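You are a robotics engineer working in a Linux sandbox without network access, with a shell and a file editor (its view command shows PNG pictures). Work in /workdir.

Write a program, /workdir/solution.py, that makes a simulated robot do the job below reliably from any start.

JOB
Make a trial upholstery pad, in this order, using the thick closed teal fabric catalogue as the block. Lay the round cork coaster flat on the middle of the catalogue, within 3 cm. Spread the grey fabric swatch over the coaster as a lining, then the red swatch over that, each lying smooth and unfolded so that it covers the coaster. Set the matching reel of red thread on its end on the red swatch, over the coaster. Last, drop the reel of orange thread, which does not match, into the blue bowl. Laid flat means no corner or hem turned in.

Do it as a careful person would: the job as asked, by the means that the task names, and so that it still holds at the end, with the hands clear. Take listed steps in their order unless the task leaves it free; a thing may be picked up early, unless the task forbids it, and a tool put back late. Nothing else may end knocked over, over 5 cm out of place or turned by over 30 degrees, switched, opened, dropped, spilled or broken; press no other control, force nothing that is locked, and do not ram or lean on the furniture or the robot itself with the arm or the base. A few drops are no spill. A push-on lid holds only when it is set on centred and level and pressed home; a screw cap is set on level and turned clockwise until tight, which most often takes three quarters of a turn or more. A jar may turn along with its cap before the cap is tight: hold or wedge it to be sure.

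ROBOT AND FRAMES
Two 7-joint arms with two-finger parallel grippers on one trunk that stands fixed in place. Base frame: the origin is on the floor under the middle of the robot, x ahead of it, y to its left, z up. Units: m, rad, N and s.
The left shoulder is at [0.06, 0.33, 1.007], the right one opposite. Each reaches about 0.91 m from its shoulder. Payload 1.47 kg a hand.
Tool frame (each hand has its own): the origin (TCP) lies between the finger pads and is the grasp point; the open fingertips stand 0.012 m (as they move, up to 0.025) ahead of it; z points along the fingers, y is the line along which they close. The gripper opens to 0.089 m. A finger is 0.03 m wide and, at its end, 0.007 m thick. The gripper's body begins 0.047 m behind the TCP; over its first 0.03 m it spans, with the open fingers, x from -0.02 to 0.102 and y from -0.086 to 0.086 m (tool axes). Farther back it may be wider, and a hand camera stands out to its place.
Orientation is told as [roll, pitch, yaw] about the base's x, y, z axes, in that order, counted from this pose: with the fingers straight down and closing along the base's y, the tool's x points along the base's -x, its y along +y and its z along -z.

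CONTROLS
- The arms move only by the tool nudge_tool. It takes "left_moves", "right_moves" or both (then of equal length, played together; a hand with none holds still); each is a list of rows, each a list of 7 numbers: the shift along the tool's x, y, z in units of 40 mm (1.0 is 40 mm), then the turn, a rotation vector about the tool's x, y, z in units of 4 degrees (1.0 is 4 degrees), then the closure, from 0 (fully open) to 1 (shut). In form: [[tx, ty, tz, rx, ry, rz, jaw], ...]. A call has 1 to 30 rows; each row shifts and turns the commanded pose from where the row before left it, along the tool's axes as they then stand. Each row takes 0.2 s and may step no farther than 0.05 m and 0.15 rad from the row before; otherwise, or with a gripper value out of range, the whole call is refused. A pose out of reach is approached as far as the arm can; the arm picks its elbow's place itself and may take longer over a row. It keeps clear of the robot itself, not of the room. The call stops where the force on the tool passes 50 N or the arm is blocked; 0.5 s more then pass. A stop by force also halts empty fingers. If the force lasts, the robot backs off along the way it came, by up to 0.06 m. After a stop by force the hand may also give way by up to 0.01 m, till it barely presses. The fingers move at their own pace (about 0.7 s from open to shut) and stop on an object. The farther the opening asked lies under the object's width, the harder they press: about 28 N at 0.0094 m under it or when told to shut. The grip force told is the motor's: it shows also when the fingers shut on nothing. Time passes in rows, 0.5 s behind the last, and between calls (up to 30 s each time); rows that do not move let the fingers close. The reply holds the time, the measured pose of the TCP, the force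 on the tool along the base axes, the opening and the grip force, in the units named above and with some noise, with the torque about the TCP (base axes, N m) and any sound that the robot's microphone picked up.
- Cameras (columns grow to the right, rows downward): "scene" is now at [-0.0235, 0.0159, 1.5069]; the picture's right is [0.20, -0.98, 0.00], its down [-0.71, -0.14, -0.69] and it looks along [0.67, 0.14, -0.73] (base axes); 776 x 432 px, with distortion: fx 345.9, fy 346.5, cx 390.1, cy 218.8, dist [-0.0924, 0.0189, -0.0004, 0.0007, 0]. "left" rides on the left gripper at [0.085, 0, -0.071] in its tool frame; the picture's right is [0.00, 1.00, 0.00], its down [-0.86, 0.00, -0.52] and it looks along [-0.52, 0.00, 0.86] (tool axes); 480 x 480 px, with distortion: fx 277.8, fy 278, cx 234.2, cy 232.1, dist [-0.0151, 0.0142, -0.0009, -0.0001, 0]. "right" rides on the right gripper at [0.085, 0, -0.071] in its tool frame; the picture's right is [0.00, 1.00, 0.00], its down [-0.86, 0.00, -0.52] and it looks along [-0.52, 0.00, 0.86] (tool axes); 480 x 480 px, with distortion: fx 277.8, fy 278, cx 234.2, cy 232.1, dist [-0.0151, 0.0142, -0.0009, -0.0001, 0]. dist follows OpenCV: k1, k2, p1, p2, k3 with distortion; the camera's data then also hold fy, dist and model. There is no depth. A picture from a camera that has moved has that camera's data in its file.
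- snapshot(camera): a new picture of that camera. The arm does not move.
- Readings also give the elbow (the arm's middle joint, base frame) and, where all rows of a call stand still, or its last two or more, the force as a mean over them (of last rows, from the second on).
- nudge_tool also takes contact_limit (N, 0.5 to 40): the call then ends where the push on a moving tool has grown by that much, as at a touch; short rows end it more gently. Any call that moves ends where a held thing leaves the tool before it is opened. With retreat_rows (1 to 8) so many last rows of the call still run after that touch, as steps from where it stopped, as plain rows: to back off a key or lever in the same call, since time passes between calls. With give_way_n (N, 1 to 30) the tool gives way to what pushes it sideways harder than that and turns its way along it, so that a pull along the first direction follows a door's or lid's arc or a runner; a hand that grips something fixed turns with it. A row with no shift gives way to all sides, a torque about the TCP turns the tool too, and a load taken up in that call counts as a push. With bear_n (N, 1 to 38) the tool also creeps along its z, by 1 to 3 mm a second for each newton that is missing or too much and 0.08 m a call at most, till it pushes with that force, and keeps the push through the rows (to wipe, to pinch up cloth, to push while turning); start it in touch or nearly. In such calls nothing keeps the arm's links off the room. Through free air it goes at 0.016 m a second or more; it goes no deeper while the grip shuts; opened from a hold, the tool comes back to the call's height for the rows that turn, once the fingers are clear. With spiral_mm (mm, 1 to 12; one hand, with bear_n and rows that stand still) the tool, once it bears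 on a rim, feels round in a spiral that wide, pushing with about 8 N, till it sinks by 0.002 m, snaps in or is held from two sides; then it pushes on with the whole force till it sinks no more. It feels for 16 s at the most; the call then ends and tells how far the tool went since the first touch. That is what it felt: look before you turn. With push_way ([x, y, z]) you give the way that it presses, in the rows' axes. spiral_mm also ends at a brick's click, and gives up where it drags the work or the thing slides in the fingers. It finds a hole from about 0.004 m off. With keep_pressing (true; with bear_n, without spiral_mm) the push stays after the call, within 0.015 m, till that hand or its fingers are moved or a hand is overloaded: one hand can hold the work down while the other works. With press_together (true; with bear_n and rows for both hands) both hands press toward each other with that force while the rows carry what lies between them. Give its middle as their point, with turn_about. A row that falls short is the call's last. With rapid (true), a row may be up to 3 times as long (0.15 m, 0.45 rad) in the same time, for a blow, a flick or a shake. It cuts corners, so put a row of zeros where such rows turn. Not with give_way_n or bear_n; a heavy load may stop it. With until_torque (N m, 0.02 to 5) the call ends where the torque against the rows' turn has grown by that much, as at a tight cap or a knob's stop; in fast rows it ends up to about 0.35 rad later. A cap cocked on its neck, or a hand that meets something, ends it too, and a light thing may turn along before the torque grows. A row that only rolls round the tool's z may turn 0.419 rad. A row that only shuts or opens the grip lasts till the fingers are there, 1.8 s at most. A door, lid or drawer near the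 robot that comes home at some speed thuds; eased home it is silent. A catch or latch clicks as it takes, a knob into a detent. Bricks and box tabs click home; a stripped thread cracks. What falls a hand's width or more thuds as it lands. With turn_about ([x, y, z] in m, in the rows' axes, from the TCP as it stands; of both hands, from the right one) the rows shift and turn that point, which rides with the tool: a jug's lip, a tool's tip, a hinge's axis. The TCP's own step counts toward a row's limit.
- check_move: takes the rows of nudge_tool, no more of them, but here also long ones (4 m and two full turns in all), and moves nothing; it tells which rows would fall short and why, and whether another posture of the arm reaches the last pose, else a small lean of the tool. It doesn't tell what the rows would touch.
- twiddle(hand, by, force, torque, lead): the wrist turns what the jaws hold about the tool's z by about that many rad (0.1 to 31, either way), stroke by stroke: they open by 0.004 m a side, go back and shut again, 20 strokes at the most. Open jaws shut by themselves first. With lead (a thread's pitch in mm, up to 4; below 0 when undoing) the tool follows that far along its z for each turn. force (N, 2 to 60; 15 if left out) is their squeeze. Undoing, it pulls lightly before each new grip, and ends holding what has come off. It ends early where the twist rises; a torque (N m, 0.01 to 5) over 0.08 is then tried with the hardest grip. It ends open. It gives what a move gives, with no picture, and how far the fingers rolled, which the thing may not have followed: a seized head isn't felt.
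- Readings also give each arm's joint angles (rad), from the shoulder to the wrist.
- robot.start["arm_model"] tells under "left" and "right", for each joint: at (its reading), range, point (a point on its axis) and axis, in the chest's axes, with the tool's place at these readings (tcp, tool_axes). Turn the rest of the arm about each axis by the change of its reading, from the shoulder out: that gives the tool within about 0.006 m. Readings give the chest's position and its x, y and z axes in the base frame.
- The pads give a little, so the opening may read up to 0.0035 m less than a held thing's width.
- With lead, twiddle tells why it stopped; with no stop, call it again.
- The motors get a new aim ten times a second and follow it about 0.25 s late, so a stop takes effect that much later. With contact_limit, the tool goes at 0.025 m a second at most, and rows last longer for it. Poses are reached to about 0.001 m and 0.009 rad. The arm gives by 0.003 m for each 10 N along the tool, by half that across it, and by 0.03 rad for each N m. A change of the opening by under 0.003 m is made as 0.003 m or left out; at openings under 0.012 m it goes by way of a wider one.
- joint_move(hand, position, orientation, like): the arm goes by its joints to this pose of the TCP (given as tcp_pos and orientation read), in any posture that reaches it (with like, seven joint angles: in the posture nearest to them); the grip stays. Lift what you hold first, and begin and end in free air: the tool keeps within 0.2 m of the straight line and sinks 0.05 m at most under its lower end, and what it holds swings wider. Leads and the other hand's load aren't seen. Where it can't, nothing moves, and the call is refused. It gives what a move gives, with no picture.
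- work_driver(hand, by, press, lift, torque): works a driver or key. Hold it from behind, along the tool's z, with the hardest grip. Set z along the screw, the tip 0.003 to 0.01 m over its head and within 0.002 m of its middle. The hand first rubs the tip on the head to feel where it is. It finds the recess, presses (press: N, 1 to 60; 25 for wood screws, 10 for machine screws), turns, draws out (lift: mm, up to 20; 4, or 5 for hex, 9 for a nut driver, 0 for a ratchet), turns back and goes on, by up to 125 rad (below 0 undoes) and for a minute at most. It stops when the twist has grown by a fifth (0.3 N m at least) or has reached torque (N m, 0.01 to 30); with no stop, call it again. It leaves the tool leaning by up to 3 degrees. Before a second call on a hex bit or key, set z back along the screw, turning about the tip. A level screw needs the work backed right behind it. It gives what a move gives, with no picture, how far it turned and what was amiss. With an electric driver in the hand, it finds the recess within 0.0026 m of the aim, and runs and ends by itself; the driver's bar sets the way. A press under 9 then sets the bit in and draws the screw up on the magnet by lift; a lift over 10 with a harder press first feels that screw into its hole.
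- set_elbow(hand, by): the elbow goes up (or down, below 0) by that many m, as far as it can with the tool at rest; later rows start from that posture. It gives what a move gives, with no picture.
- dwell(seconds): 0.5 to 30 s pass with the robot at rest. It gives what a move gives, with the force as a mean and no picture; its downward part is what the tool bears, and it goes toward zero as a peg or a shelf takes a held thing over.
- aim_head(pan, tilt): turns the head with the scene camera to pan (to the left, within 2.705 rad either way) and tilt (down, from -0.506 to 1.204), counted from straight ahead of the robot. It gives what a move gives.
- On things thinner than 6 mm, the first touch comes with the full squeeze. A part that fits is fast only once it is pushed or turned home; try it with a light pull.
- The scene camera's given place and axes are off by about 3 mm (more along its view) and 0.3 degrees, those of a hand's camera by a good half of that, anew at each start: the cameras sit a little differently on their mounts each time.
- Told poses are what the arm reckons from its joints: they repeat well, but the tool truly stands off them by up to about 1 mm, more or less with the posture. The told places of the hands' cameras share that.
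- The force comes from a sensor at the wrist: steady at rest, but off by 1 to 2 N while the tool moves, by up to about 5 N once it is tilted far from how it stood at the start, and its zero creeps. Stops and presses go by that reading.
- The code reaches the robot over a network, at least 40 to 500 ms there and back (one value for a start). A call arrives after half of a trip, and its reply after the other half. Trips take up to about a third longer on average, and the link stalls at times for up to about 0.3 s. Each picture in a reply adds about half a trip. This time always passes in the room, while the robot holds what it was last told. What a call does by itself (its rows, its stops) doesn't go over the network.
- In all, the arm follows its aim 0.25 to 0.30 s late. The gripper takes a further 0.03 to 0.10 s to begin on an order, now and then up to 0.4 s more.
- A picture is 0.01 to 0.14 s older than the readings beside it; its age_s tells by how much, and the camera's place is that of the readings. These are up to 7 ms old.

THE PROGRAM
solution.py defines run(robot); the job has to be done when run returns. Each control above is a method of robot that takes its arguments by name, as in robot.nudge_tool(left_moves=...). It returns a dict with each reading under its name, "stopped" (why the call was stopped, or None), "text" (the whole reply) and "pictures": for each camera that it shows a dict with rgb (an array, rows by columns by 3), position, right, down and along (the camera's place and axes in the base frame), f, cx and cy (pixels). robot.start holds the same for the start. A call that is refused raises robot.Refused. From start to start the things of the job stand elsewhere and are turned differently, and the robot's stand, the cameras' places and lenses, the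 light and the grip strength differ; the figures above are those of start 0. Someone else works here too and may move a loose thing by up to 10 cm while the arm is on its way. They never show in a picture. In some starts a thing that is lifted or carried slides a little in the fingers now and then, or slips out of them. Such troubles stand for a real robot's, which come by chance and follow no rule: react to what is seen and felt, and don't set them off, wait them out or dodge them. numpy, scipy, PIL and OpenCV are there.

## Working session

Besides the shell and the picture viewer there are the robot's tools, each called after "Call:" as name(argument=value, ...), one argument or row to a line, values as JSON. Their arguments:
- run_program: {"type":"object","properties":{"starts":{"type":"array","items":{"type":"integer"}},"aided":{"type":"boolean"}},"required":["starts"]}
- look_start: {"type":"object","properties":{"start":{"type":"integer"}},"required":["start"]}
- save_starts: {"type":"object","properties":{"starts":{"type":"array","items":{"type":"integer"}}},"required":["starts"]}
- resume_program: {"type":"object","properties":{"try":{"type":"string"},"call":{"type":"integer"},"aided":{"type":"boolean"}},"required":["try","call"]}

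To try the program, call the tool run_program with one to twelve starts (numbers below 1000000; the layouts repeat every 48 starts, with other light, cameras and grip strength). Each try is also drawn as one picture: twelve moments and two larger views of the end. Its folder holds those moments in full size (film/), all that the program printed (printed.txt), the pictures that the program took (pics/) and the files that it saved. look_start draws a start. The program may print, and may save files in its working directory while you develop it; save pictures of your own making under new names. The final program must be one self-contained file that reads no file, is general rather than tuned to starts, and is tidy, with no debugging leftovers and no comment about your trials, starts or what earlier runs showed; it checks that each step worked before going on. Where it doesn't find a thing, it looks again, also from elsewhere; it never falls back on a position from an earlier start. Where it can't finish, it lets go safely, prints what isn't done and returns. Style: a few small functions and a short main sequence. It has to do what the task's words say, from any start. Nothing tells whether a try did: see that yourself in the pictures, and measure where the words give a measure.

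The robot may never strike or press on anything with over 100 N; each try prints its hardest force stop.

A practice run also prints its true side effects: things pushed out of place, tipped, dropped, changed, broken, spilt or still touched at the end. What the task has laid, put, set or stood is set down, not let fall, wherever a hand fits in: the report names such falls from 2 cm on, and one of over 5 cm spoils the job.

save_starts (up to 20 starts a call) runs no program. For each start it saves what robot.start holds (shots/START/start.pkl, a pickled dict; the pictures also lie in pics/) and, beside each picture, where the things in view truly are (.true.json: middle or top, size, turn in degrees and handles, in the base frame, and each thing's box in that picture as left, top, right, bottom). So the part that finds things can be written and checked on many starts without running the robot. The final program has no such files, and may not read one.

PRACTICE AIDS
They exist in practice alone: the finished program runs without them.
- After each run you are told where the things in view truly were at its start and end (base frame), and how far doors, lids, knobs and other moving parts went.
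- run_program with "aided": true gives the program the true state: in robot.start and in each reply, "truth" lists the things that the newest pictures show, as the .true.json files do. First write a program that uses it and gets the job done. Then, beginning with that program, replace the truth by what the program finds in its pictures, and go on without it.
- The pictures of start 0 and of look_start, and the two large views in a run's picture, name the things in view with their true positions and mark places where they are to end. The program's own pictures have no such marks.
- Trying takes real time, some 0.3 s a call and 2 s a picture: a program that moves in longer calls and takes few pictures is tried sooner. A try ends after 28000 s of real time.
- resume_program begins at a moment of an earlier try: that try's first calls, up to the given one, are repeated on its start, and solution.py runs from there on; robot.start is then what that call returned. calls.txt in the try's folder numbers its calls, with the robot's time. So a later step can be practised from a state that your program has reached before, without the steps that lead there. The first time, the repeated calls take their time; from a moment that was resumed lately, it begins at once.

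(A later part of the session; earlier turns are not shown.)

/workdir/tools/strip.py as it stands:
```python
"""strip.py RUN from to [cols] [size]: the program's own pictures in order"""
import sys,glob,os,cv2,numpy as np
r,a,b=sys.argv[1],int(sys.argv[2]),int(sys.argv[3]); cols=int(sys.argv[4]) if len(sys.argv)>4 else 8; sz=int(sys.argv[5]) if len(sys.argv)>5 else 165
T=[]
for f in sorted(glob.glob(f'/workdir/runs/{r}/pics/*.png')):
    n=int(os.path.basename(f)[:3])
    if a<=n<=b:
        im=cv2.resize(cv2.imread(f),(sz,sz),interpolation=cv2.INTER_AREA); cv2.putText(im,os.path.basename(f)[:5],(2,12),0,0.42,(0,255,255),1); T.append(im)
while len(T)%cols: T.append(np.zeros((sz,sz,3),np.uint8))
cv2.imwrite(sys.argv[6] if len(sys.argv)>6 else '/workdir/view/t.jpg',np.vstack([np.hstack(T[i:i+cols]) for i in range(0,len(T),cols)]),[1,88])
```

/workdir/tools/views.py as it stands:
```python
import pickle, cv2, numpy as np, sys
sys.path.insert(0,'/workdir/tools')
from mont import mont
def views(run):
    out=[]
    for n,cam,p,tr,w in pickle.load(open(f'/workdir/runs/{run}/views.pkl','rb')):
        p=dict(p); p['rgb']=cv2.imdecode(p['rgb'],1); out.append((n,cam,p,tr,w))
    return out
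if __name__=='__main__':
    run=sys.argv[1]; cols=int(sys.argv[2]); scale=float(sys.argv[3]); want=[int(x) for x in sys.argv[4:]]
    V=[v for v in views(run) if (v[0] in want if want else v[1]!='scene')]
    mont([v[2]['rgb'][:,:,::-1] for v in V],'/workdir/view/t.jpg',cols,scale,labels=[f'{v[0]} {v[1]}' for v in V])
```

View /workdir/view/t.jpg

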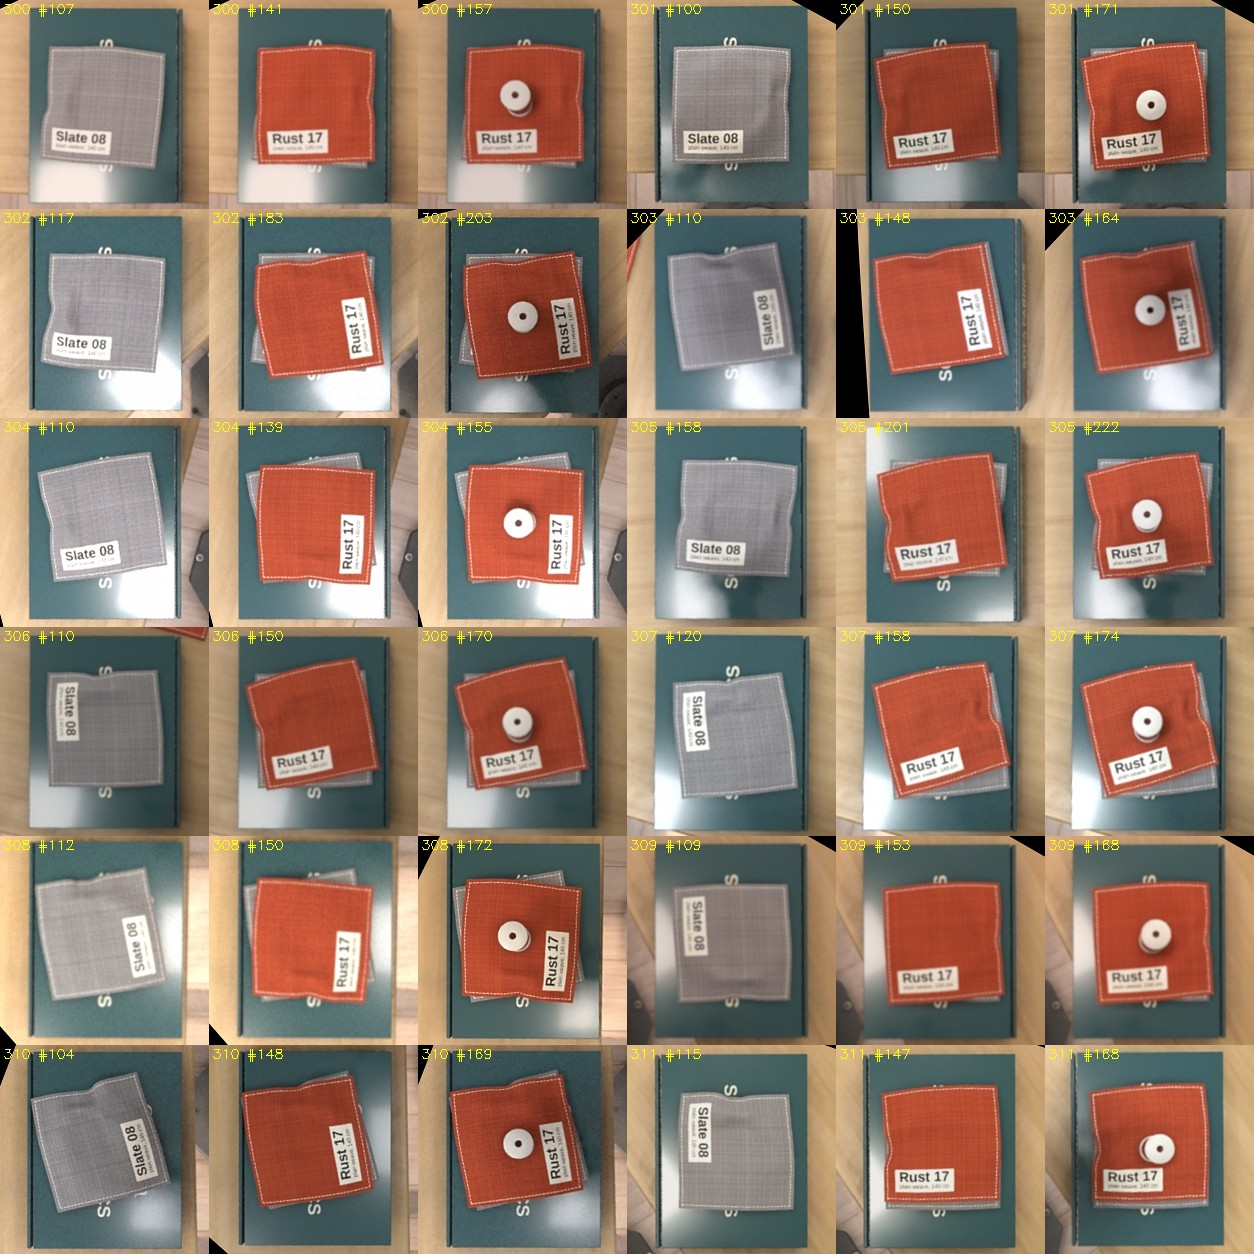

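Call:
run_program(
  starts=[312,313,314,315,316,317,318,319,320,321,322,323],
  aided=false,
)

```text
start 312: the program ran to its end; ended at 362 s after 180 calls; force stops 0; side effects: none; picture: runs/096_start312/film.png
truly, at the start (base frame, m): coaster middle [0.498, 0.349, 0.753], turned -76.0 degrees; fabric catalogue middle [0.486, -0.081, 0.764], turned -93.0 degrees; fabric swatch middle [0.746, 0.039, 0.751], its own corners [[0.679, 0.103, 0.751], [0.683, -0.026, 0.751], [0.812, -0.024, 0.751], [0.808, 0.105, 0.751]], 100% lying open; coaster top [0.498, 0.349, 0.756], turned -76.0 degrees; fabric swatch middle [0.746, -0.121, 0.751], its own corners [[0.684, -0.053, 0.752], [0.678, -0.182, 0.751], [0.807, -0.189, 0.751], [0.813, -0.06, 0.751]], 100% lying open; thread spool middle [0.561, -0.369, 0.771], turned -107.0 degrees; thread spool middle [0.416, -0.383, 0.771], turned 13.0 degrees; slop bowl middle [0.463, -0.558, 0.793], turned 136.0 degrees; fabric catalogue cover middle [0.49, -0.081, 0.776], turned to -0.0 degrees (shut 0.0, open 178.0)
truly, at the end (base frame, m): coaster middle [0.489, -0.089, 0.781], turned -46.0 degrees; fabric catalogue middle [0.486, -0.081, 0.764], turned -93.0 degrees; fabric swatch middle [0.494, -0.089, 0.783], its own corners [[0.423, -0.03, 0.779], [0.437, -0.158, 0.779], [0.561, -0.149, 0.779], [0.552, -0.02, 0.779]], 100% lying open; coaster top [0.489, -0.089, 0.784], turned -46.0 degrees; fabric swatch middle [0.489, -0.081, 0.785], its own corners [[0.433, -0.009, 0.779], [0.419, -0.137, 0.779], [0.546, -0.151, 0.781], [0.556, -0.022, 0.78]], 100% lying open; thread spool middle [0.491, -0.089, 0.808], turned -74.0 degrees; thread spool middle [0.463, -0.56, 0.777], turned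 -60.0 degrees; slop bowl middle [0.463, -0.558, 0.793], turned 136.0 degrees
truly, parts that move: fabric catalogue cover turns from 0 (shut) to 178 (open) degrees: -0 at the start, -0 to -0 on the way, -0 at the end; sewing drawer slides from 0 (shut) to 320 (open) mm: 0 at the start, 0 to 0 on the way, 0 at the end; sticky lint roll turns from 0 (shut) to 360 (open) degrees: -0 at the start, -0 to -0 on the way, -0 at the end; dial turns from 0 (shut) to 355 (open) degrees: 0 at the start, 0 to 0 on the way, 0 at the end; linen drawer slides from 0 (shut) to 320 (open) mm: 0 at the start, 0 to 0 on the way, 0 at the end

start 313: the program ran to its end; ended at 416 s after 190 calls; force stops 0; side effects: none; picture: runs/096_start313/film.png
truly, at the start (base frame, m): coaster middle [0.504, 0.419, 0.753], turned -159.0 degrees; fabric catalogue middle [0.504, 0.053, 0.764], turned -176.0 degrees; fabric swatch middle [0.746, 0.139, 0.751], its own corners [[0.679, 0.203, 0.751], [0.683, 0.074, 0.751], [0.812, 0.076, 0.751], [0.808, 0.205, 0.751]], 100% lying open; coaster top [0.504, 0.419, 0.756], turned -159.0 degrees; fabric swatch middle [0.746, -0.021, 0.751], its own corners [[0.684, 0.047, 0.752], [0.678, -0.082, 0.751], [0.807, -0.089, 0.751], [0.813, 0.04, 0.751]], 100% lying open; thread spool middle [0.409, -0.237, 0.771], turned 72.0 degrees; thread spool middle [0.579, -0.118, 0.771], turned -35.0 degrees; slop bowl middle [0.452, -0.388, 0.793], turned -14.0 degrees; fabric catalogue cover middle [0.504, 0.05, 0.776], turned to -0.0 degrees (shut 0.0, open 178.0)
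truly, at the end (base frame, m): fabric catalogue middle [0.504, 0.053, 0.764], turned -176.0 degrees; fabric swatch middle [0.512, 0.039, 0.783], its own corners [[0.435, 0.088, 0.779], [0.465, -0.037, 0.779], [0.588, -0.011, 0.779], [0.56, 0.115, 0.779]], 100% lying open; coaster top [0.507, 0.047, 0.784], turned -134.0 degrees; fabric swatch middle [0.511, 0.047, 0.785], its own corners [[0.432, 0.095, 0.781], [0.465, -0.03, 0.781], [0.586, -0.003, 0.781], [0.558, 0.123, 0.78]], 100% lying open; thread spool middle [0.504, 0.049, 0.808], turned 143.0 degrees; thread spool middle [0.45, -0.388, 0.777], turned -83.0 degrees; slop bowl middle [0.452, -0.388, 0.793], turned -14.0 degrees
truly, parts that move: fabric catalogue cover turns from 0 (shut) to 178 (open) degrees: -0 at the start, -0 to -0 on the way, -0 at the end; sewing drawer slides from 0 (shut) to 320 (open) mm: 0 at the start, 0 to 0 on the way, 0 at the end; sticky lint roll turns from 0 (shut) to 360 (open) degrees: -0 at the start, -0 to -0 on the way, -0 at the end; dial turns from 0 (shut) to 355 (open) degrees: 0 at the start, 0 to 0 on the way, 0 at the end; linen drawer slides from 0 (shut) to 320 (open) mm: 0 at the start, 0 to 0 on the way, 0 at the end

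start 314: the program ran to its end; ended at 316 s after 162 calls; force stops 0; side effects: none; picture: runs/096_start314/film.png
truly, at the start (base frame, m): coaster middle [0.568, 0.347, 0.753], turned 118.0 degrees; fabric catalogue middle [0.538, 0.074, 0.764], turned 177.0 degrees; fabric swatch middle [0.796, 0.089, 0.751], its own corners [[0.729, 0.153, 0.751], [0.733, 0.024, 0.751], [0.862, 0.026, 0.751], [0.858, 0.155, 0.751]], 100% lying open; coaster top [0.568, 0.347, 0.756], turned 118.0 degrees; fabric swatch middle [0.796, -0.071, 0.751], its own corners [[0.734, -0.003, 0.752], [0.728, -0.132, 0.751], [0.857, -0.139, 0.751], [0.863, -0.01, 0.751]], 100% lying open; thread spool middle [0.641, -0.126, 0.771], turned 144.0 degrees; thread spool middle [0.584, -0.209, 0.771], turned -145.0 degrees; slop bowl middle [0.584, -0.496, 0.793], turned -134.0 degrees; fabric catalogue cover middle [0.538, 0.071, 0.776], turned to -0.0 degrees (shut 0.0, open 178.0)
truly, at the end (base frame, m): fabric catalogue middle [0.538, 0.074, 0.764], turned 177.0 degrees; fabric swatch middle [0.548, 0.069, 0.783], its own corners [[0.477, 0.127, 0.779], [0.492, -0.001, 0.779], [0.616, 0.01, 0.779], [0.605, 0.139, 0.779]], 100% lying open; coaster top [0.542, 0.072, 0.784], turned 137.0 degrees; fabric swatch middle [0.541, 0.077, 0.785], its own corners [[0.493, 0.154, 0.779], [0.466, 0.028, 0.779], [0.591, 0.001, 0.78], [0.615, 0.128, 0.779]], 100% lying open; thread spool middle [0.539, 0.073, 0.808], turned -166.0 degrees; thread spool middle [0.585, -0.496, 0.777], turned -170.0 degrees; slop bowl middle [0.584, -0.496, 0.793], turned -134.0 degrees
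truly, parts that move: fabric catalogue cover turns from 0 (shut) to 178 (open) degrees: -0 at the start, -0 to -0 on the way, -0 at the end; sewing drawer slides from 0 (shut) to 320 (open) mm: 0 at the start, 0 to 0 on the way, 0 at the end; sticky lint roll turns from 0 (shut) to 360 (open) degrees: -0 at the start, -0 to -0 on the way, -0 at the end; dial turns from 0 (shut) to 355 (open) degrees: 0 at the start, 0 to 0 on the way, 0 at the end; linen drawer slides from 0 (shut) to 320 (open) mm: 0 at the start, 0 to 0 on the way, 0 at the end

start 315: the program ran to its end; ended at 403 s after 209 calls; force stops 0; side effects: swatch on the floor; picture: runs/096_start315/film.png
truly, at the start (base frame, m): coaster middle [0.631, 0.316, 0.753], turned -122.0 degrees; fabric catalogue middle [0.546, 0.03, 0.764], turned 31.0 degrees; fabric swatch middle [0.796, 0.089, 0.751], its own corners [[0.729, 0.153, 0.751], [0.733, 0.024, 0.751], [0.862, 0.026, 0.751], [0.858, 0.155, 0.751]], 100% lying open; coaster top [0.631, 0.316, 0.756], turned -122.0 degrees; fabric swatch middle [0.796, -0.071, 0.751], its own corners [[0.734, -0.003, 0.752], [0.728, -0.132, 0.751], [0.857, -0.139, 0.751], [0.863, -0.01, 0.751]], 100% lying open; thread spool middle [0.475, -0.248, 0.771], turned -154.0 degrees; thread spool middle [0.62, -0.33, 0.771], turned -24.0 degrees; slop bowl middle [0.567, -0.474, 0.793], turned 125.0 degrees; fabric catalogue cover middle [0.544, 0.033, 0.776], turned to -0.0 degrees (shut 0.0, open 178.0)
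truly, at the end (base frame, m): coaster middle [0.547, 0.031, 0.781], turned -100.0 degrees; fabric catalogue middle [0.546, 0.03, 0.764], turned 31.0 degrees; fabric swatch middle [0.426, -0.031, 0.001], its own corners [[0.47, 0.049, 0.001], [0.503, -0.075, 0.001], [0.381, -0.11, 0.001], [0.352, 0.016, 0.002]], 100% lying open; coaster top [0.547, 0.031, 0.784], turned -100.0 degrees; fabric swatch middle [0.796, -0.071, 0.751], its own corners [[0.734, -0.003, 0.752], [0.728, -0.132, 0.751], [0.857, -0.139, 0.751], [0.863, -0.01, 0.751]], 100% lying open; thread spool middle [0.475, -0.248, 0.771], turned -154.0 degrees; thread spool middle [0.62, -0.33, 0.771], turned -24.0 degrees; slop bowl middle [0.567, -0.474, 0.793], turned 125.0 degrees
truly, parts that move: fabric catalogue cover turns from 0 (shut) to 178 (open) degrees: -0 at the start, -0 to -0 on the way, -0 at the end; sewing drawer slides from 0 (shut) to 320 (open) mm: 0 at the start, 0 to 0 on the way, 0 at the end; sticky lint roll turns from 0 (shut) to 360 (open) degrees: -0 at the start, -0 to -0 on the way, -0 at the end; dial turns from 0 (shut) to 355 (open) degrees: 0 at the start, 0 to 0 on the way, 0 at the end
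Stopped: the grey swatch does not come to its place. Not done: spread the grey swatch; spread the red swatch; stand the red reel on the pad; drop the orange reel into the bowl.

start 316: the program ran to its end; ended at 312 s after 182 calls; force stops 0; side effects: none; picture: runs/096_start316/film.png
truly, at the start (base frame, m): coaster middle [0.661, 0.385, 0.753], turned 10.0 degrees; fabric catalogue middle [0.574, 0.146, 0.764], turned -126.0 degrees; fabric swatch middle [0.796, 0.039, 0.751], its own corners [[0.729, 0.103, 0.751], [0.733, -0.026, 0.751], [0.862, -0.024, 0.751], [0.858, 0.105, 0.751]], 100% lying open; coaster top [0.661, 0.385, 0.756], turned 10.0 degrees; fabric swatch middle [0.796, -0.121, 0.751], its own corners [[0.734, -0.053, 0.752], [0.728, -0.182, 0.751], [0.857, -0.189, 0.751], [0.863, -0.06, 0.751]], 100% lying open; thread spool middle [0.463, -0.383, 0.771], turned -70.0 degrees; thread spool middle [0.496, -0.227, 0.771], turned 119.0 degrees; slop bowl middle [0.622, -0.251, 0.793], turned 35.0 degrees; fabric catalogue cover middle [0.577, 0.144, 0.776], turned to -0.0 degrees (shut 0.0, open 178.0)
truly, at the end (base frame, m): fabric catalogue middle [0.574, 0.146, 0.764], turned -126.0 degrees; fabric swatch middle [0.577, 0.145, 0.783], its own corners [[0.565, 0.235, 0.779], [0.488, 0.131, 0.779], [0.592, 0.055, 0.779], [0.664, 0.162, 0.779]], 100% lying open; coaster top [0.577, 0.141, 0.784], turned 44.0 degrees; fabric swatch middle [0.575, 0.144, 0.785], its own corners [[0.485, 0.131, 0.781], [0.59, 0.055, 0.78], [0.664, 0.16, 0.781], [0.557, 0.231, 0.78]], 100% lying open; thread spool middle [0.581, 0.14, 0.808], turned -13.0 degrees; thread spool middle [0.622, -0.252, 0.777], turned 112.0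 degrees; slop bowl middle [0.622, -0.251, 0.793], turned 35.0 degrees
truly, parts that move: fabric catalogue cover turns from 0 (shut) to 178 (open) degrees: -0 at the start, -0 to -0 on the way, -0 at the end; sewing drawer slides from 0 (shut) to 320 (open) mm: 0 at the start, 0 to 0 on the way, 0 at the end; sticky lint roll turns from 0 (shut) to 360 (open) degrees: -0 at the start, -0 to -0 on the way, -0 at the end; dial turns from 0 (shut) to 355 (open) degrees: 0 at the start, 0 to 0 on the way, 0 at the end

start 317: the program ran to its end; ended at 289 s after 155 calls; force stops 0; side effects: none; picture: runs/096_start317/film.png
truly, at the start (base frame, m): coaster middle [0.634, 0.163, 0.753], turned 176.0 degrees; fabric catalogue middle [0.554, -0.077, 0.764], turned -165.0 degrees; fabric swatch middle [0.796, 0.039, 0.751], its own corners [[0.729, 0.103, 0.751], [0.733, -0.026, 0.751], [0.862, -0.024, 0.751], [0.858, 0.105, 0.751]], 100% lying open; coaster top [0.634, 0.163, 0.756], turned 176.0 degrees; fabric swatch middle [0.796, -0.121, 0.751], its own corners [[0.734, -0.053, 0.752], [0.728, -0.182, 0.751], [0.857, -0.189, 0.751], [0.863, -0.06, 0.751]], 100% lying open; thread spool middle [0.564, -0.24, 0.771], turned 28.0 degrees; thread spool middle [0.65, -0.301, 0.771], turned 136.0 degrees; slop bowl middle [0.514, -0.62, 0.793], turned -13.0 degrees; fabric catalogue cover middle [0.555, -0.08, 0.776], turned to -0.0 degrees (shut 0.0, open 178.0)
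truly, at the end (base frame, m): coaster middle [0.553, -0.076, 0.781], turned -156.0 degrees; fabric catalogue middle [0.554, -0.077, 0.764], turned -165.0 degrees; fabric swatch middle [0.549, -0.074, 0.783], its own corners [[0.59, 0.007, 0.779], [0.467, -0.035, 0.779], [0.51, -0.156, 0.779], [0.63, -0.11, 0.779]], 100% lying open; coaster top [0.553, -0.076, 0.784], turned -156.0 degrees; fabric swatch middle [0.553, -0.069, 0.785], its own corners [[0.48, -0.015, 0.779], [0.5, -0.142, 0.78], [0.627, -0.122, 0.78], [0.601, 0.005, 0.779]], 100% lying open; thread spool middle [0.553, -0.076, 0.808], turned 45.0 degrees; thread spool middle [0.515, -0.619, 0.777], turned 104.0 degrees; slop bowl middle [0.514, -0.62, 0.793], turned -13.0 degrees
truly, parts that move: fabric catalogue cover turns from 0 (shut) to 178 (open) degrees: -0 at the start, -0 to -0 on the way, -0 at the end; sewing drawer slides from 0 (shut) to 320 (open) mm: 0 at the start, 0 to 0 on the way, 0 at the end; sticky lint roll turns from 0 (shut) to 360 (open) degrees: -0 at the start, -0 to -0 on the way, -0 at the end; dial turns from 0 (shut) to 355 (open) degrees: 0 at the start, 0 to 0 on the way, 0 at the end; linen drawer slides from 0 (shut) to 320 (open) mm: 0 at the start, 0 to 0 on the way, 0 at the end; iron heat dial turns from 0 (shut) to 270 (open) degrees: 0 at the start, 0 to 0 on the way, 0 at the end

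start 318: the program ran to its end; ended at 311 s after 177 calls; force stops 0; side effects: none; picture: runs/096_start318/film.png
truly, at the start (base frame, m): coaster middle [0.462, 0.446, 0.753], turned -168.0 degrees; fabric catalogue middle [0.578, 0.021, 0.764], turned -91.0 degrees; fabric swatch middle [0.746, 0.139, 0.751], its own corners [[0.679, 0.203, 0.751], [0.683, 0.074, 0.751], [0.812, 0.076, 0.751], [0.808, 0.205, 0.751]], 100% lying open; coaster top [0.462, 0.446, 0.756], turned -168.0 degrees; fabric swatch middle [0.746, -0.021, 0.751], its own corners [[0.684, 0.047, 0.752], [0.678, -0.082, 0.751], [0.807, -0.089, 0.751], [0.813, 0.04, 0.751]], 100% lying open; thread spool middle [0.558, -0.228, 0.771], turned -67.0 degrees; thread spool middle [0.407, -0.056, 0.771], turned 120.0 degrees; slop bowl middle [0.569, -0.442, 0.793], turned 79.0 degrees; fabric catalogue cover middle [0.581, 0.021, 0.776], turned to -0.0 degrees (shut 0.0, open 178.0)
truly, at the end (base frame, m): fabric catalogue middle [0.578, 0.021, 0.764], turned -91.0 degrees; fabric swatch middle [0.584, 0.02, 0.783], its own corners [[0.512, 0.077, 0.779], [0.528, -0.05, 0.779], [0.654, -0.038, 0.779], [0.64, 0.091, 0.779]], 100% lying open; coaster top [0.581, 0.022, 0.784], turned -148.0 degrees; fabric swatch middle [0.586, 0.015, 0.785], its own corners [[0.515, 0.075, 0.781], [0.528, -0.054, 0.781], [0.653, -0.045, 0.78], [0.644, 0.084, 0.781]], 100% lying open; thread spool middle [0.581, 0.021, 0.808], turned -45.0 degrees; thread spool middle [0.577, -0.443, 0.77], turned 81.0 degrees; slop bowl middle [0.569, -0.442, 0.793], turned 79.0 degrees
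truly, parts that move: fabric catalogue cover turns from 0 (shut) to 178 (open) degrees: -0 at the start, -0 to -0 on the way, -0 at the end; sewing drawer slides from 0 (shut) to 320 (open) mm: 0 at the start, 0 to 0 on the way, 0 at the end; sticky lint roll turns from 0 (shut) to 360 (open) degrees: -0 at the start, -0 to -0 on the way, -0 at the end; dial turns from 0 (shut) to 355 (open) degrees: 0 at the start, 0 to 0 on the way, 0 at the end; linen drawer slides from 0 (shut) to 320 (open) mm: 0 at the start, 0 to 0 on the way, 0 at the end; iron heat dial turns from 0 (shut) to 270 (open) degrees: 0 at the start, 0 to 0 on the way, 0 at the end

start 319: the program ran to its end; ended at 368 s after 171 calls; force stops 0; side effects: none; picture: runs/096_start319/film.png
truly, at the start (base frame, m): coaster middle [0.611, 0.249, 0.753], turned -14.0 degrees; fabric catalogue middle [0.58, 0.041, 0.764], turned -74.0 degrees; fabric swatch middle [0.796, 0.089, 0.751], its own corners [[0.729, 0.153, 0.751], [0.733, 0.024, 0.751], [0.862, 0.026, 0.751], [0.858, 0.155, 0.751]], 100% lying open; coaster top [0.611, 0.249, 0.756], turned -14.0 degrees; fabric swatch middle [0.796, -0.071, 0.751], its own corners [[0.734, -0.003, 0.752], [0.728, -0.132, 0.751], [0.857, -0.139, 0.751], [0.863, -0.01, 0.751]], 100% lying open; thread spool middle [0.483, -0.275, 0.771], turned -178.0 degrees; thread spool middle [0.591, -0.292, 0.771], turned -53.0 degrees; slop bowl middle [0.527, -0.473, 0.793], turned 140.0 degrees; fabric catalogue cover middle [0.583, 0.042, 0.776], turned to -0.0 degrees (shut 0.0, open 178.0); spare sofa leg middle [0.8, -0.26, 0.879], turned -86.0 degrees
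truly, at the end (base frame, m): fabric catalogue middle [0.58, 0.041, 0.764], turned -74.0 degrees; fabric swatch middle [0.578, 0.041, 0.783], its own corners [[0.625, 0.119, 0.779], [0.5, 0.085, 0.779], [0.534, -0.039, 0.779], [0.657, 0.001, 0.779]], 100% lying open; coaster top [0.579, 0.04, 0.784], turned 20.0 degrees; fabric swatch middle [0.579, 0.047, 0.785], its own corners [[0.496, 0.087, 0.781], [0.539, -0.034, 0.781], [0.661, 0.008, 0.78], [0.614, 0.128, 0.779]], 100% lying open; thread spool middle [0.58, 0.043, 0.808], turned -151.0 degrees; thread spool middle [0.531, -0.473, 0.777], turned -76.0 degrees; slop bowl middle [0.527, -0.473, 0.793], turned 140.0 degrees
truly, parts that move: fabric catalogue cover turns from 0 (shut) to 178 (open) degrees: -0 at the start, -0 to -0 on the way, -0 at the end; sewing drawer slides from 0 (shut) to 320 (open) mm: 0 at the start, 0 to 0 on the way, 0 at the end; sticky lint roll turns from 0 (shut) to 360 (open) degrees: -0 at the start, -0 to -0 on the way, -0 at the end; dial turns from 0 (shut) to 355 (open) degrees: 0 at the start, 0 to 0 on the way, 0 at the end; linen drawer slides from 0 (shut) to 320 (open) mm: 0 at the start, 0 to 0 on the way, 0 at the end

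start 320: the program ran to its end; ended at 297 s after 159 calls; force stops 0; side effects: none; picture: runs/096_start320/film.png
truly, at the start (base frame, m): coaster middle [0.612, 0.442, 0.753], turned -15.0 degrees; fabric catalogue middle [0.548, 0.061, 0.764], turned -78.0 degrees; fabric swatch middle [0.796, 0.089, 0.751], its own corners [[0.729, 0.153, 0.751], [0.733, 0.024, 0.751], [0.862, 0.026, 0.751], [0.858, 0.155, 0.751]], 100% lying open; coaster top [0.612, 0.442, 0.756], turned -15.0 degrees; fabric swatch middle [0.796, -0.071, 0.751], its own corners [[0.734, -0.003, 0.752], [0.728, -0.132, 0.751], [0.857, -0.139, 0.751], [0.863, -0.01, 0.751]], 100% lying open; thread spool middle [0.497, -0.121, 0.771], turned 20.0 degrees; thread spool middle [0.604, -0.219, 0.771], turned -20.0 degrees; slop bowl middle [0.593, -0.523, 0.793], turned 166.0 degrees; fabric catalogue cover middle [0.551, 0.061, 0.776], turned to -0.0 degrees (shut 0.0, open 178.0)
truly, at the end (base frame, m): fabric catalogue middle [0.548, 0.061, 0.764], turned -78.0 degrees; fabric swatch middle [0.544, 0.056, 0.783], its own corners [[0.463, 0.1, 0.779], [0.502, -0.023, 0.779], [0.622, 0.011, 0.779], [0.587, 0.135, 0.779]], 100% lying open; coaster top [0.546, 0.059, 0.784], turned 7.0 degrees; fabric swatch middle [0.542, 0.064, 0.785], its own corners [[0.462, 0.108, 0.781], [0.499, -0.016, 0.781], [0.622, 0.021, 0.781], [0.582, 0.144, 0.779]], 100% lying open; thread spool middle [0.544, 0.06, 0.808], turned 34.0 degrees; thread spool middle [0.594, -0.522, 0.777], turned -46.0 degrees; slop bowl middle [0.593, -0.523, 0.793], turned 166.0 degrees
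truly, parts that move: fabric catalogue cover turns from 0 (shut) to 178 (open) degrees: -0 at the start, -0 to -0 on the way, -0 at the end; sewing drawer slides from 0 (shut) to 320 (open) mm: 0 at the start, 0 to 0 on the way, 0 at the end; sticky lint roll turns from 0 (shut) to 360 (open) degrees: -0 at the start, -0 to -0 on the way, -0 at the end; dial turns from 0 (shut) to 355 (open) degrees: 0 at the start, 0 to 0 on the way, 0 at the end; linen drawer slides from 0 (shut) to 320 (open) mm: 0 at the start, 0 to 0 on the way, 0 at the end; iron heat dial turns from 0 (shut) to 270 (open) degrees: 0 at the start, 0 to 0 on the way, 0 at the end

start 321: the program ran to its end; ended at 341 s after 185 calls; force stops 0; side effects: spool on the floor; picture: runs/096_start321/film.png
truly, at the start (base frame, m): coaster middle [0.63, 0.405, 0.753], turned -122.0 degrees; fabric catalogue middle [0.545, 0.043, 0.764], turned -152.0 degrees; fabric swatch middle [0.796, 0.089, 0.751], its own corners [[0.729, 0.153, 0.751], [0.733, 0.024, 0.751], [0.862, 0.026, 0.751], [0.858, 0.155, 0.751]], 100% lying open; coaster top [0.63, 0.405, 0.756], turned -122.0 degrees; fabric swatch middle [0.796, -0.071, 0.751], its own corners [[0.734, -0.003, 0.752], [0.728, -0.132, 0.751], [0.857, -0.139, 0.751], [0.863, -0.01, 0.751]], 100% lying open; thread spool middle [0.478, -0.122, 0.771], turned -57.0 degrees; thread spool middle [0.614, -0.15, 0.771], turned -77.0 degrees; slop bowl middle [0.553, -0.564, 0.793], turned -124.0 degrees; fabric catalogue cover middle [0.547, 0.04, 0.776], turned to -0.0 degrees (shut 0.0, open 178.0)
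truly, at the end (base frame, m): fabric catalogue middle [0.545, 0.043, 0.764], turned -152.0 degrees; fabric swatch middle [0.546, 0.048, 0.783], its own corners [[0.567, 0.136, 0.779], [0.458, 0.066, 0.779], [0.529, -0.042, 0.779], [0.634, 0.034, 0.779]], 100% lying open; coaster top [0.55, 0.046, 0.784], turned -96.0 degrees; fabric swatch middle [0.546, 0.054, 0.786], its own corners [[0.46, 0.081, 0.78], [0.521, -0.032, 0.781], [0.634, 0.03, 0.78], [0.566, 0.14, 0.78]], 100% lying open; thread spool middle [0.553, 0.047, 0.808], turned -78.0 degrees; thread spool middle [0.302, -0.37, 0.014], turned -72.0 degrees; slop bowl middle [0.553, -0.564, 0.793], turned -124.0 degrees
truly, parts that move: fabric catalogue cover turns from 0 (shut) to 178 (open) degrees: -0 at the start, -0 to -0 on the way, -0 at the end; sewing drawer slides from 0 (shut) to 320 (open) mm: 0 at the start, 0 to 0 on the way, 0 at the end; sticky lint roll turns from 0 (shut) to 360 (open) degrees: -0 at the start, -0 to -0 on the way, -0 at the end; dial turns from 0 (shut) to 355 (open) degrees: 0 at the start, 0 to 0 on the way, 0 at the end
Stopped: the orange reel is not to be found within reach. Not done: drop the orange reel into the bowl.

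start 322: the program ran to its end; ended at 295 s after 154 calls; force stops 0; side effects: none; picture: runs/096_start322/film.png
truly, at the start (base frame, m): coaster middle [0.517, 0.38, 0.753], turned 85.0 degrees; fabric catalogue middle [0.587, -0.053, 0.764], turned -159.0 degrees; fabric swatch middle [0.796, 0.039, 0.751], its own corners [[0.729, 0.103, 0.751], [0.733, -0.026, 0.751], [0.862, -0.024, 0.751], [0.858, 0.105, 0.751]], 100% lying open; coaster top [0.517, 0.38, 0.756], turned 85.0 degrees; fabric swatch middle [0.796, -0.121, 0.751], its own corners [[0.734, -0.052, 0.752], [0.728, -0.182, 0.751], [0.857, -0.189, 0.751], [0.863, -0.059, 0.751]], 100% lying open; thread spool middle [0.689, -0.359, 0.771], turned -135.0 degrees; thread spool middle [0.561, -0.388, 0.771], turned 176.0 degrees; slop bowl middle [0.58, -0.581, 0.793], turned 174.0 degrees; fabric catalogue cover middle [0.589, -0.056, 0.776], turned to -0.0 degrees (shut 0.0, open 178.0); spare sofa leg middle [0.8, -0.31, 0.879], turned -86.0 degrees
truly, at the end (base frame, m): fabric catalogue middle [0.587, -0.053, 0.764], turned -159.0 degrees; fabric swatch middle [0.593, -0.052, 0.783], its own corners [[0.644, 0.024, 0.779], [0.518, -0.002, 0.779], [0.544, -0.128, 0.779], [0.669, -0.098, 0.779]], 100% lying open; coaster top [0.59, -0.055, 0.784], turned 103.0 degrees; fabric swatch middle [0.588, -0.056, 0.785], its own corners [[0.501, -0.032, 0.779], [0.565, -0.143, 0.779], [0.676, -0.078, 0.779], [0.607, 0.03, 0.779]], 100% lying open; thread spool middle [0.589, -0.055, 0.808], turned -106.0 degrees; thread spool middle [0.58, -0.578, 0.777], turned 162.0 degrees; slop bowl middle [0.58, -0.581, 0.793], turned 174.0 degrees
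truly, parts that move: fabric catalogue cover turns from 0 (shut) to 178 (open) degrees: -0 at the start, -0 to -0 on the way, -0 at the end; sewing drawer slides from 0 (shut) to 320 (open) mm: 0 at the start, 0 to 0 on the way, 0 at the end; sticky lint roll turns from 0 (shut) to 360 (open) degrees: -0 at the start, -0 to -0 on the way, -0 at the end; dial turns from 0 (shut) to 355 (open) degrees: 0 at the start, 0 to 0 on the way, 0 at the end; linen drawer slides from 0 (shut) to 320 (open) mm: 0 at the start, 0 to 0 on the way, 0 at the end; iron heat dial turns from 0 (shut) to 270 (open) degrees: 0 at the start, 0 to 0 on the way, 0 at the end

start 323: the program ran to its end; ended at 274 s after 146 calls; force stops 0; side effects: none; picture: runs/096_start323/film.png
truly, at the start (base frame, m): coaster middle [0.652, 0.364, 0.753], turned -45.0 degrees; fabric catalogue middle [0.617, -0.039, 0.764], turned -88.0 degrees; fabric swatch middle [0.796, 0.089, 0.751], its own corners [[0.729, 0.153, 0.751], [0.733, 0.024, 0.751], [0.862, 0.026, 0.751], [0.858, 0.155, 0.751]], 100% lying open; coaster top [0.652, 0.364, 0.756], turned -45.0 degrees; fabric swatch middle [0.796, -0.071, 0.751], its own corners [[0.734, -0.003, 0.752], [0.728, -0.132, 0.751], [0.857, -0.139, 0.751], [0.863, -0.01, 0.751]], 100% lying open; thread spool middle [0.509, -0.239, 0.771], turned -77.0 degrees; thread spool middle [0.687, -0.186, 0.771], turned -9.0 degrees; slop bowl middle [0.574, -0.454, 0.793], turned -9.0 degrees; fabric catalogue cover middle [0.621, -0.039, 0.776], turned to -0.0 degrees (shut 0.0, open 178.0)
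truly, at the end (base frame, m): fabric catalogue middle [0.617, -0.039, 0.764], turned -88.0 degrees; fabric swatch middle [0.624, -0.047, 0.783], its own corners [[0.551, 0.01, 0.779], [0.569, -0.118, 0.779], [0.694, -0.104, 0.779], [0.679, 0.024, 0.779]], 100% lying open; coaster top [0.623, -0.044, 0.784], turned -11.0 degrees; fabric swatch middle [0.623, -0.041, 0.785], its own corners [[0.558, 0.023, 0.78], [0.56, -0.106, 0.78], [0.688, -0.104, 0.781], [0.682, 0.025, 0.78]], 100% lying open; thread spool middle [0.621, -0.046, 0.808], turned -54.0 degrees; thread spool middle [0.576, -0.453, 0.777], turned 50.0 degrees; slop bowl middle [0.574, -0.454, 0.793], turned -9.0 degrees
truly, parts that move: fabric catalogue cover turns from 0 (shut) to 178 (open) degrees: -0 at the start, -0 to -0 on the way, -0 at the end; sewing drawer slides from 0 (shut) to 320 (open) mm: 0 at the start, 0 to 0 on the way, 0 at the end; sticky lint roll turns from 0 (shut) to 360 (open) degrees: -0 at the start, -0 to -0 on the way, -0 at the end; dial turns from 0 (shut) to 355 (open) degrees: 0 at the start, 0 to 0 on the way, 0 at the end; linen drawer slides from 0 (shut) to 320 (open) mm: 0 at the start, 0 to 0 on the way, 0 at the end
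```

```bash
cd /workdir && python3 tools/strip.py 095_start305 9 160 8 160 view/a.jpg; python3 tools/strip.py 095_start302 110 185 8 160 view/b.jpg; python3 -c "
import cv2,numpy as np
cv2.imwrite('view/t.jpg',np.vstack([cv2.imread('view/a.jpg'),np.full((6,1280,3),255,np.uint8),cv2.imread('view/b.jpg')]))"
```

```text
(no output)
```

View /workdir/view/t.jpg

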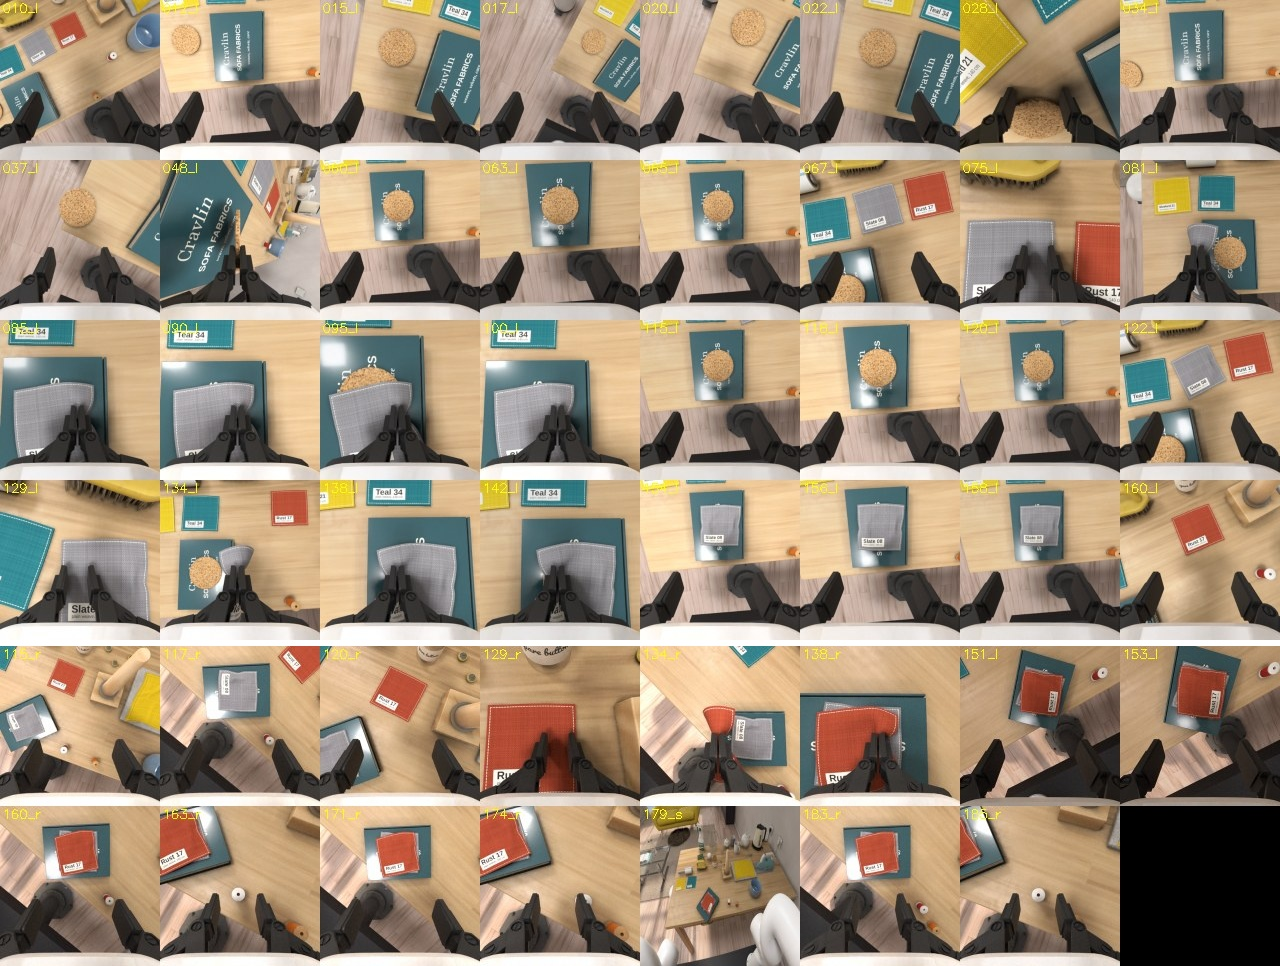

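```bash
cd /workdir; python3 tools/strip.py 096_start315 60 135 6 210 view/a.jpg; python3 tools/strip.py 096_start321 165 215 6 210 view/b.jpg; sed -n 55,100p runs/096_start315/calls.txt | tr '\n' ';'; echo; sed -n 135,175p runs/096_start321/calls.txt | tr '\n' ';'
```

```text
55 104.9 s snapshot;56 107.2 s nudge_tool;57 111.2 s nudge_tool;58 113.1 s nudge_tool;59 114.0 s nudge_tool;60 115.9 s nudge_tool;61 116.1 s snapshot;62 119.2 s nudge_tool;63 121.6 s nudge_tool;64 126.0 s nudge_tool;65 127.5 s nudge_tool;66 129.7 s nudge_tool;67 132.2 s joint_move;68 134.2 s joint_move;69 136.3 s joint_move;70 138.4 s joint_move;71 140.2 s nudge_tool;72 140.3 s snapshot;73 142.0 s nudge_tool;74 142.1 s snapshot;75 143.7 s nudge_tool;76 143.9 s snapshot;77 145.3 s nudge_tool;78 145.4 s snapshot;79 146.8 s nudge_tool;80 147.0 s snapshot;81 150.5 s nudge_tool;82 155.2 s nudge_tool;83 156.9 s nudge_tool;84 159.2 s nudge_tool;85 160.9 s nudge_tool;86 161.1 s snapshot;87 163.3 s nudge_tool;88 163.4 s snapshot;89 166.7 s nudge_tool;90 171.4 s nudge_tool;91 172.9 s nudge_tool;92 175.1 s nudge_tool;93 177.4 s nudge_tool;94 178.7 s joint_move;95 180.2 s nudge_tool;96 180.4 s snapshot;97 182.6 s nudge_tool;98 182.8 s snapshot;99 186.1 s nudge_tool;100 190.8 s nudge_tool;
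135 249.3 s nudge_tool;136 251.6 s nudge_tool;137 253.2 s nudge_tool;138 255.3 s nudge_tool;139 257.5 s nudge_tool;140 262.5 s joint_move;141 264.4 s joint_move;142 267.0 s joint_move;143 268.9 s joint_move;144 271.0 s nudge_tool;145 271.1 s snapshot;146 273.1 s nudge_tool;147 275.1 s joint_move;148 277.8 s joint_move;149 279.4 s joint_move;150 280.7 s nudge_tool;151 280.9 s snapshot;152 284.5 s nudge_tool;153 284.7 s snapshot;154 286.0 s nudge_tool;155 288.4 s nudge_tool;156 289.6 s nudge_tool;157 290.6 s nudge_tool;158 295.2 s nudge_tool;159 296.7 s nudge_tool;160 298.8 s nudge_tool;161 301.0 s nudge_tool;162 301.1 s snapshot;163 303.8 s nudge_tool;164 303.9 s snapshot;165 306.0 s nudge_tool;166 308.3 s joint_move;167 309.5 s aim_head;168 309.6 s snapshot;169 314.4 s joint_move;170 316.1 s nudge_tool;171 316.2 s snapshot;172 319.1 s nudge_tool;173 319.2 s snapshot;174 322.6 s nudge_tool;175 322.7 s snapshot;
```

View /workdir/view/a.jpg

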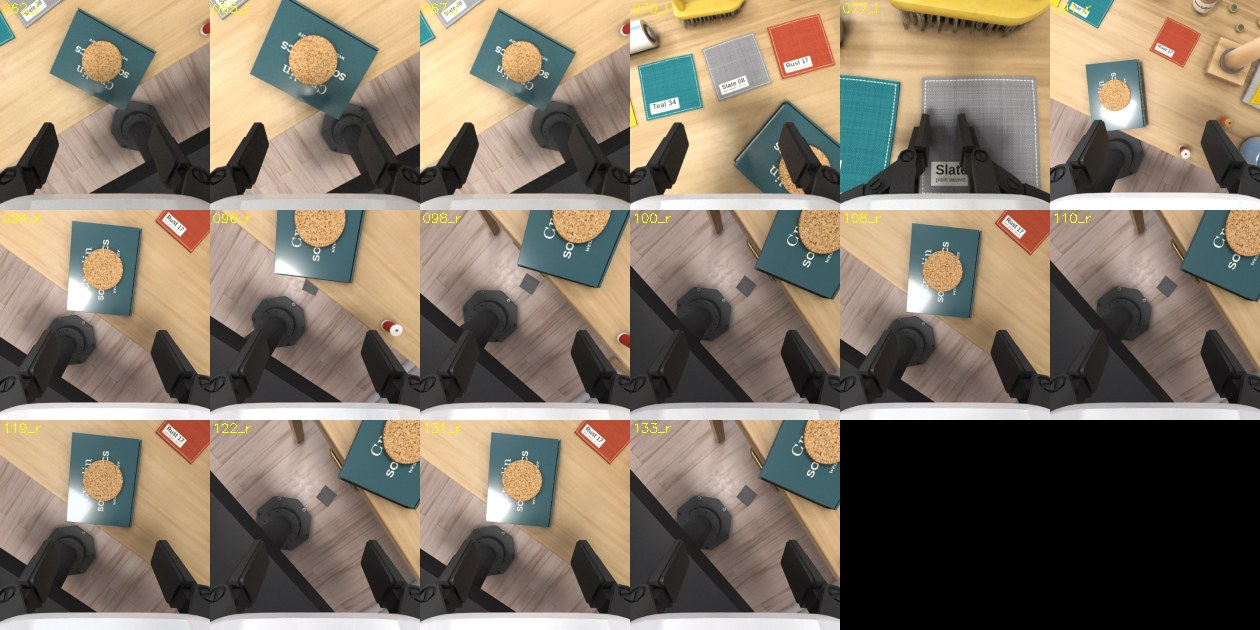

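View /workdir/view/b.jpg

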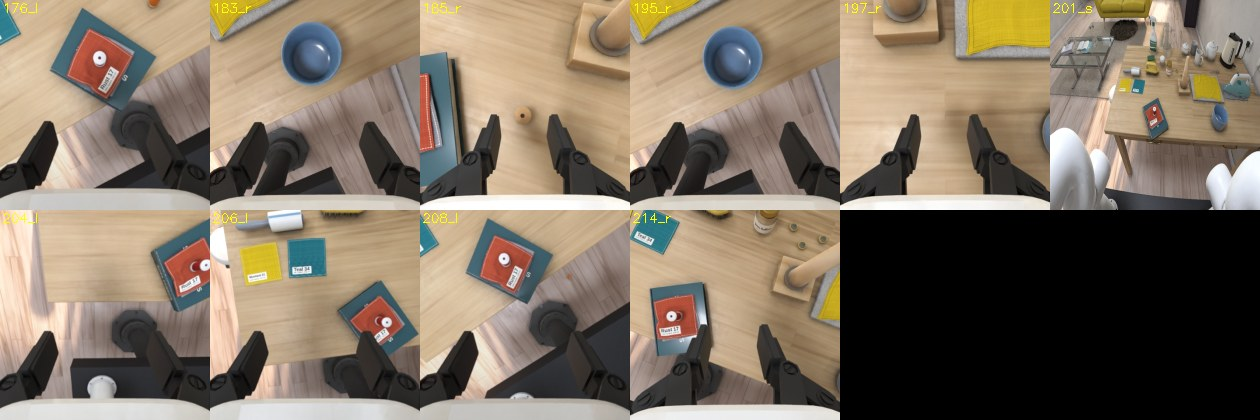

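```bash
cd /workdir && cat build.sh; ls src dev tools; wc -l src/*; for f in src/*; do cmp $f /tmp/src_v12/$(basename $f); done; cat tools/lib.py; cat tools/story.sh
```

```text
#!/bin/bash
# build.sh dev [extra.py] | final
cd /workdir
if [ "$1" = dev ]; then cat src/*.py $2 dev/harness.py > solution.py; else cat src/*.py > solution.py; fi
python3 -c "import ast;ast.parse(open('solution.py').read())"
dev:
cloth_only.py
collect.py
e1.py
e2.py
e3.py
e4.py
e5.py
e6.py
e7.py
e8.py
force_back.py
harness.py
inject.py
lib.py
s1.py
x1.py
x10.py
x11.py
x12.py
x13.py
x14.py
x15.py
x16.py
x17.py
x2.py
x3.py
x4.py
x5.py
x6.py
x7.py
x8.py
x9.py
y1.py
y2.py
y3.py
y4.py
y5.py
y6.py
y7.py

src:
a_base.py
b_arm.py
c_see.py
d_bench.py
e_coaster.py
f_cloth.py
g_reels.py
h_main.py

tools:
bias.py
cam.py
cl.py
cloth.py
data.py
drapes.py
drapeset.py
ed.py
endt.py
evalsee.py
hang.py
hang2.py
hang3.py
hem.py
hemnew.py
hemturn.py
inj.sh
lib.py
liftstat.py
mont.py
openck.py
pads.py
pick.py
pinches.py
plancheck.py
stats.py
stats2.py
stats3.py
story.sh
strip.py
tint.py
top.py
truth.py
two.sh
verdict.sh
views.py
vs.py
   79 src/a_base.py
  158 src/b_arm.py
  168 src/c_see.py
  174 src/d_bench.py
  144 src/e_coaster.py
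  230 src/f_cloth.py
  195 src/g_reels.py
   34 src/h_main.py
 1182 total
import sys,glob,re; sys.path.insert(0,'/workdir/tools')
from views import *
import types
S=types.ModuleType('S'); exec(''.join(open(f).read() for f in sorted(glob.glob('/workdir/src/*.py'))),S.__dict__)
np.set_printoptions(precision=3,suppress=True,linewidth=200)
def log(run): return open(f'/workdir/runs/{run}/log.txt').read().split('\n')
def runs(*pats): return [d.split('/')[-1] for p in pats for d in sorted(glob.glob(f'/workdir/runs/{p}*'))]
def width_at(L,n):
    w=0.0888
    for l in L:
        m=re.match(r'\[\s*(\d+) .* w ([\d.]+) F',l)
        if m and int(m[1])<n: w=float(m[2])
    return w
def phase_at(L,n):
    ph=''
    for l in L:
        m=re.match(r'\[\s*(\d+) .*>> (\w+)',l)
        if m and int(m[1])<n: ph=m[2]
    return ph
def truth(V,n,name):
    for v in sorted(V,key=lambda v:abs(v[0]-n)):
        ts=[t for t in v[3] if t['name']==name and 'centre' in t]
        if ts: return ts

_views=views
def views(run):
    L=log(run); return [(n,cam,p,tr,None if cam=='scene' else width_at(L,n)) for n,cam,p,tr,w in _views(run)]
import json,os,cv2
def pic(run,n):
    f=glob.glob(f'/workdir/runs/{run}/pics/{n:03d}_*.json')[0]
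    p={k:(np.array(v) if isinstance(v,list) else v) for k,v in json.load(open(f)).items()}; p['rgb']=cv2.imread(f[:-5]+'.png')[...,::-1]
    return p
def pics(run): return sorted({int(os.path.basename(f)[:3]) for f in glob.glob(f'/workdir/runs/{run}/pics/*.png')})
#!/bin/bash
# story.sh RUN [from-call] [lines]
grep "CORNERS\|TAKE\|SEE\|>>\|<<\|!!\|VERD" /workdir/runs/$1/log.txt | grep -v "SEE catal\|>> lies_open" | uniq | awk -v f=${2:-0} '{n=substr($0,2,3)+0; if(n>=f) print}' | sed -E 's/^\[ *([0-9]+) +[0-9.]+\]/\1/; s/ F \[.*!!/ !!/; s/centre=//; s/lies_open=/o/; s/top_z=/t/' | cut -c1-135 | head -${3:-60}
```

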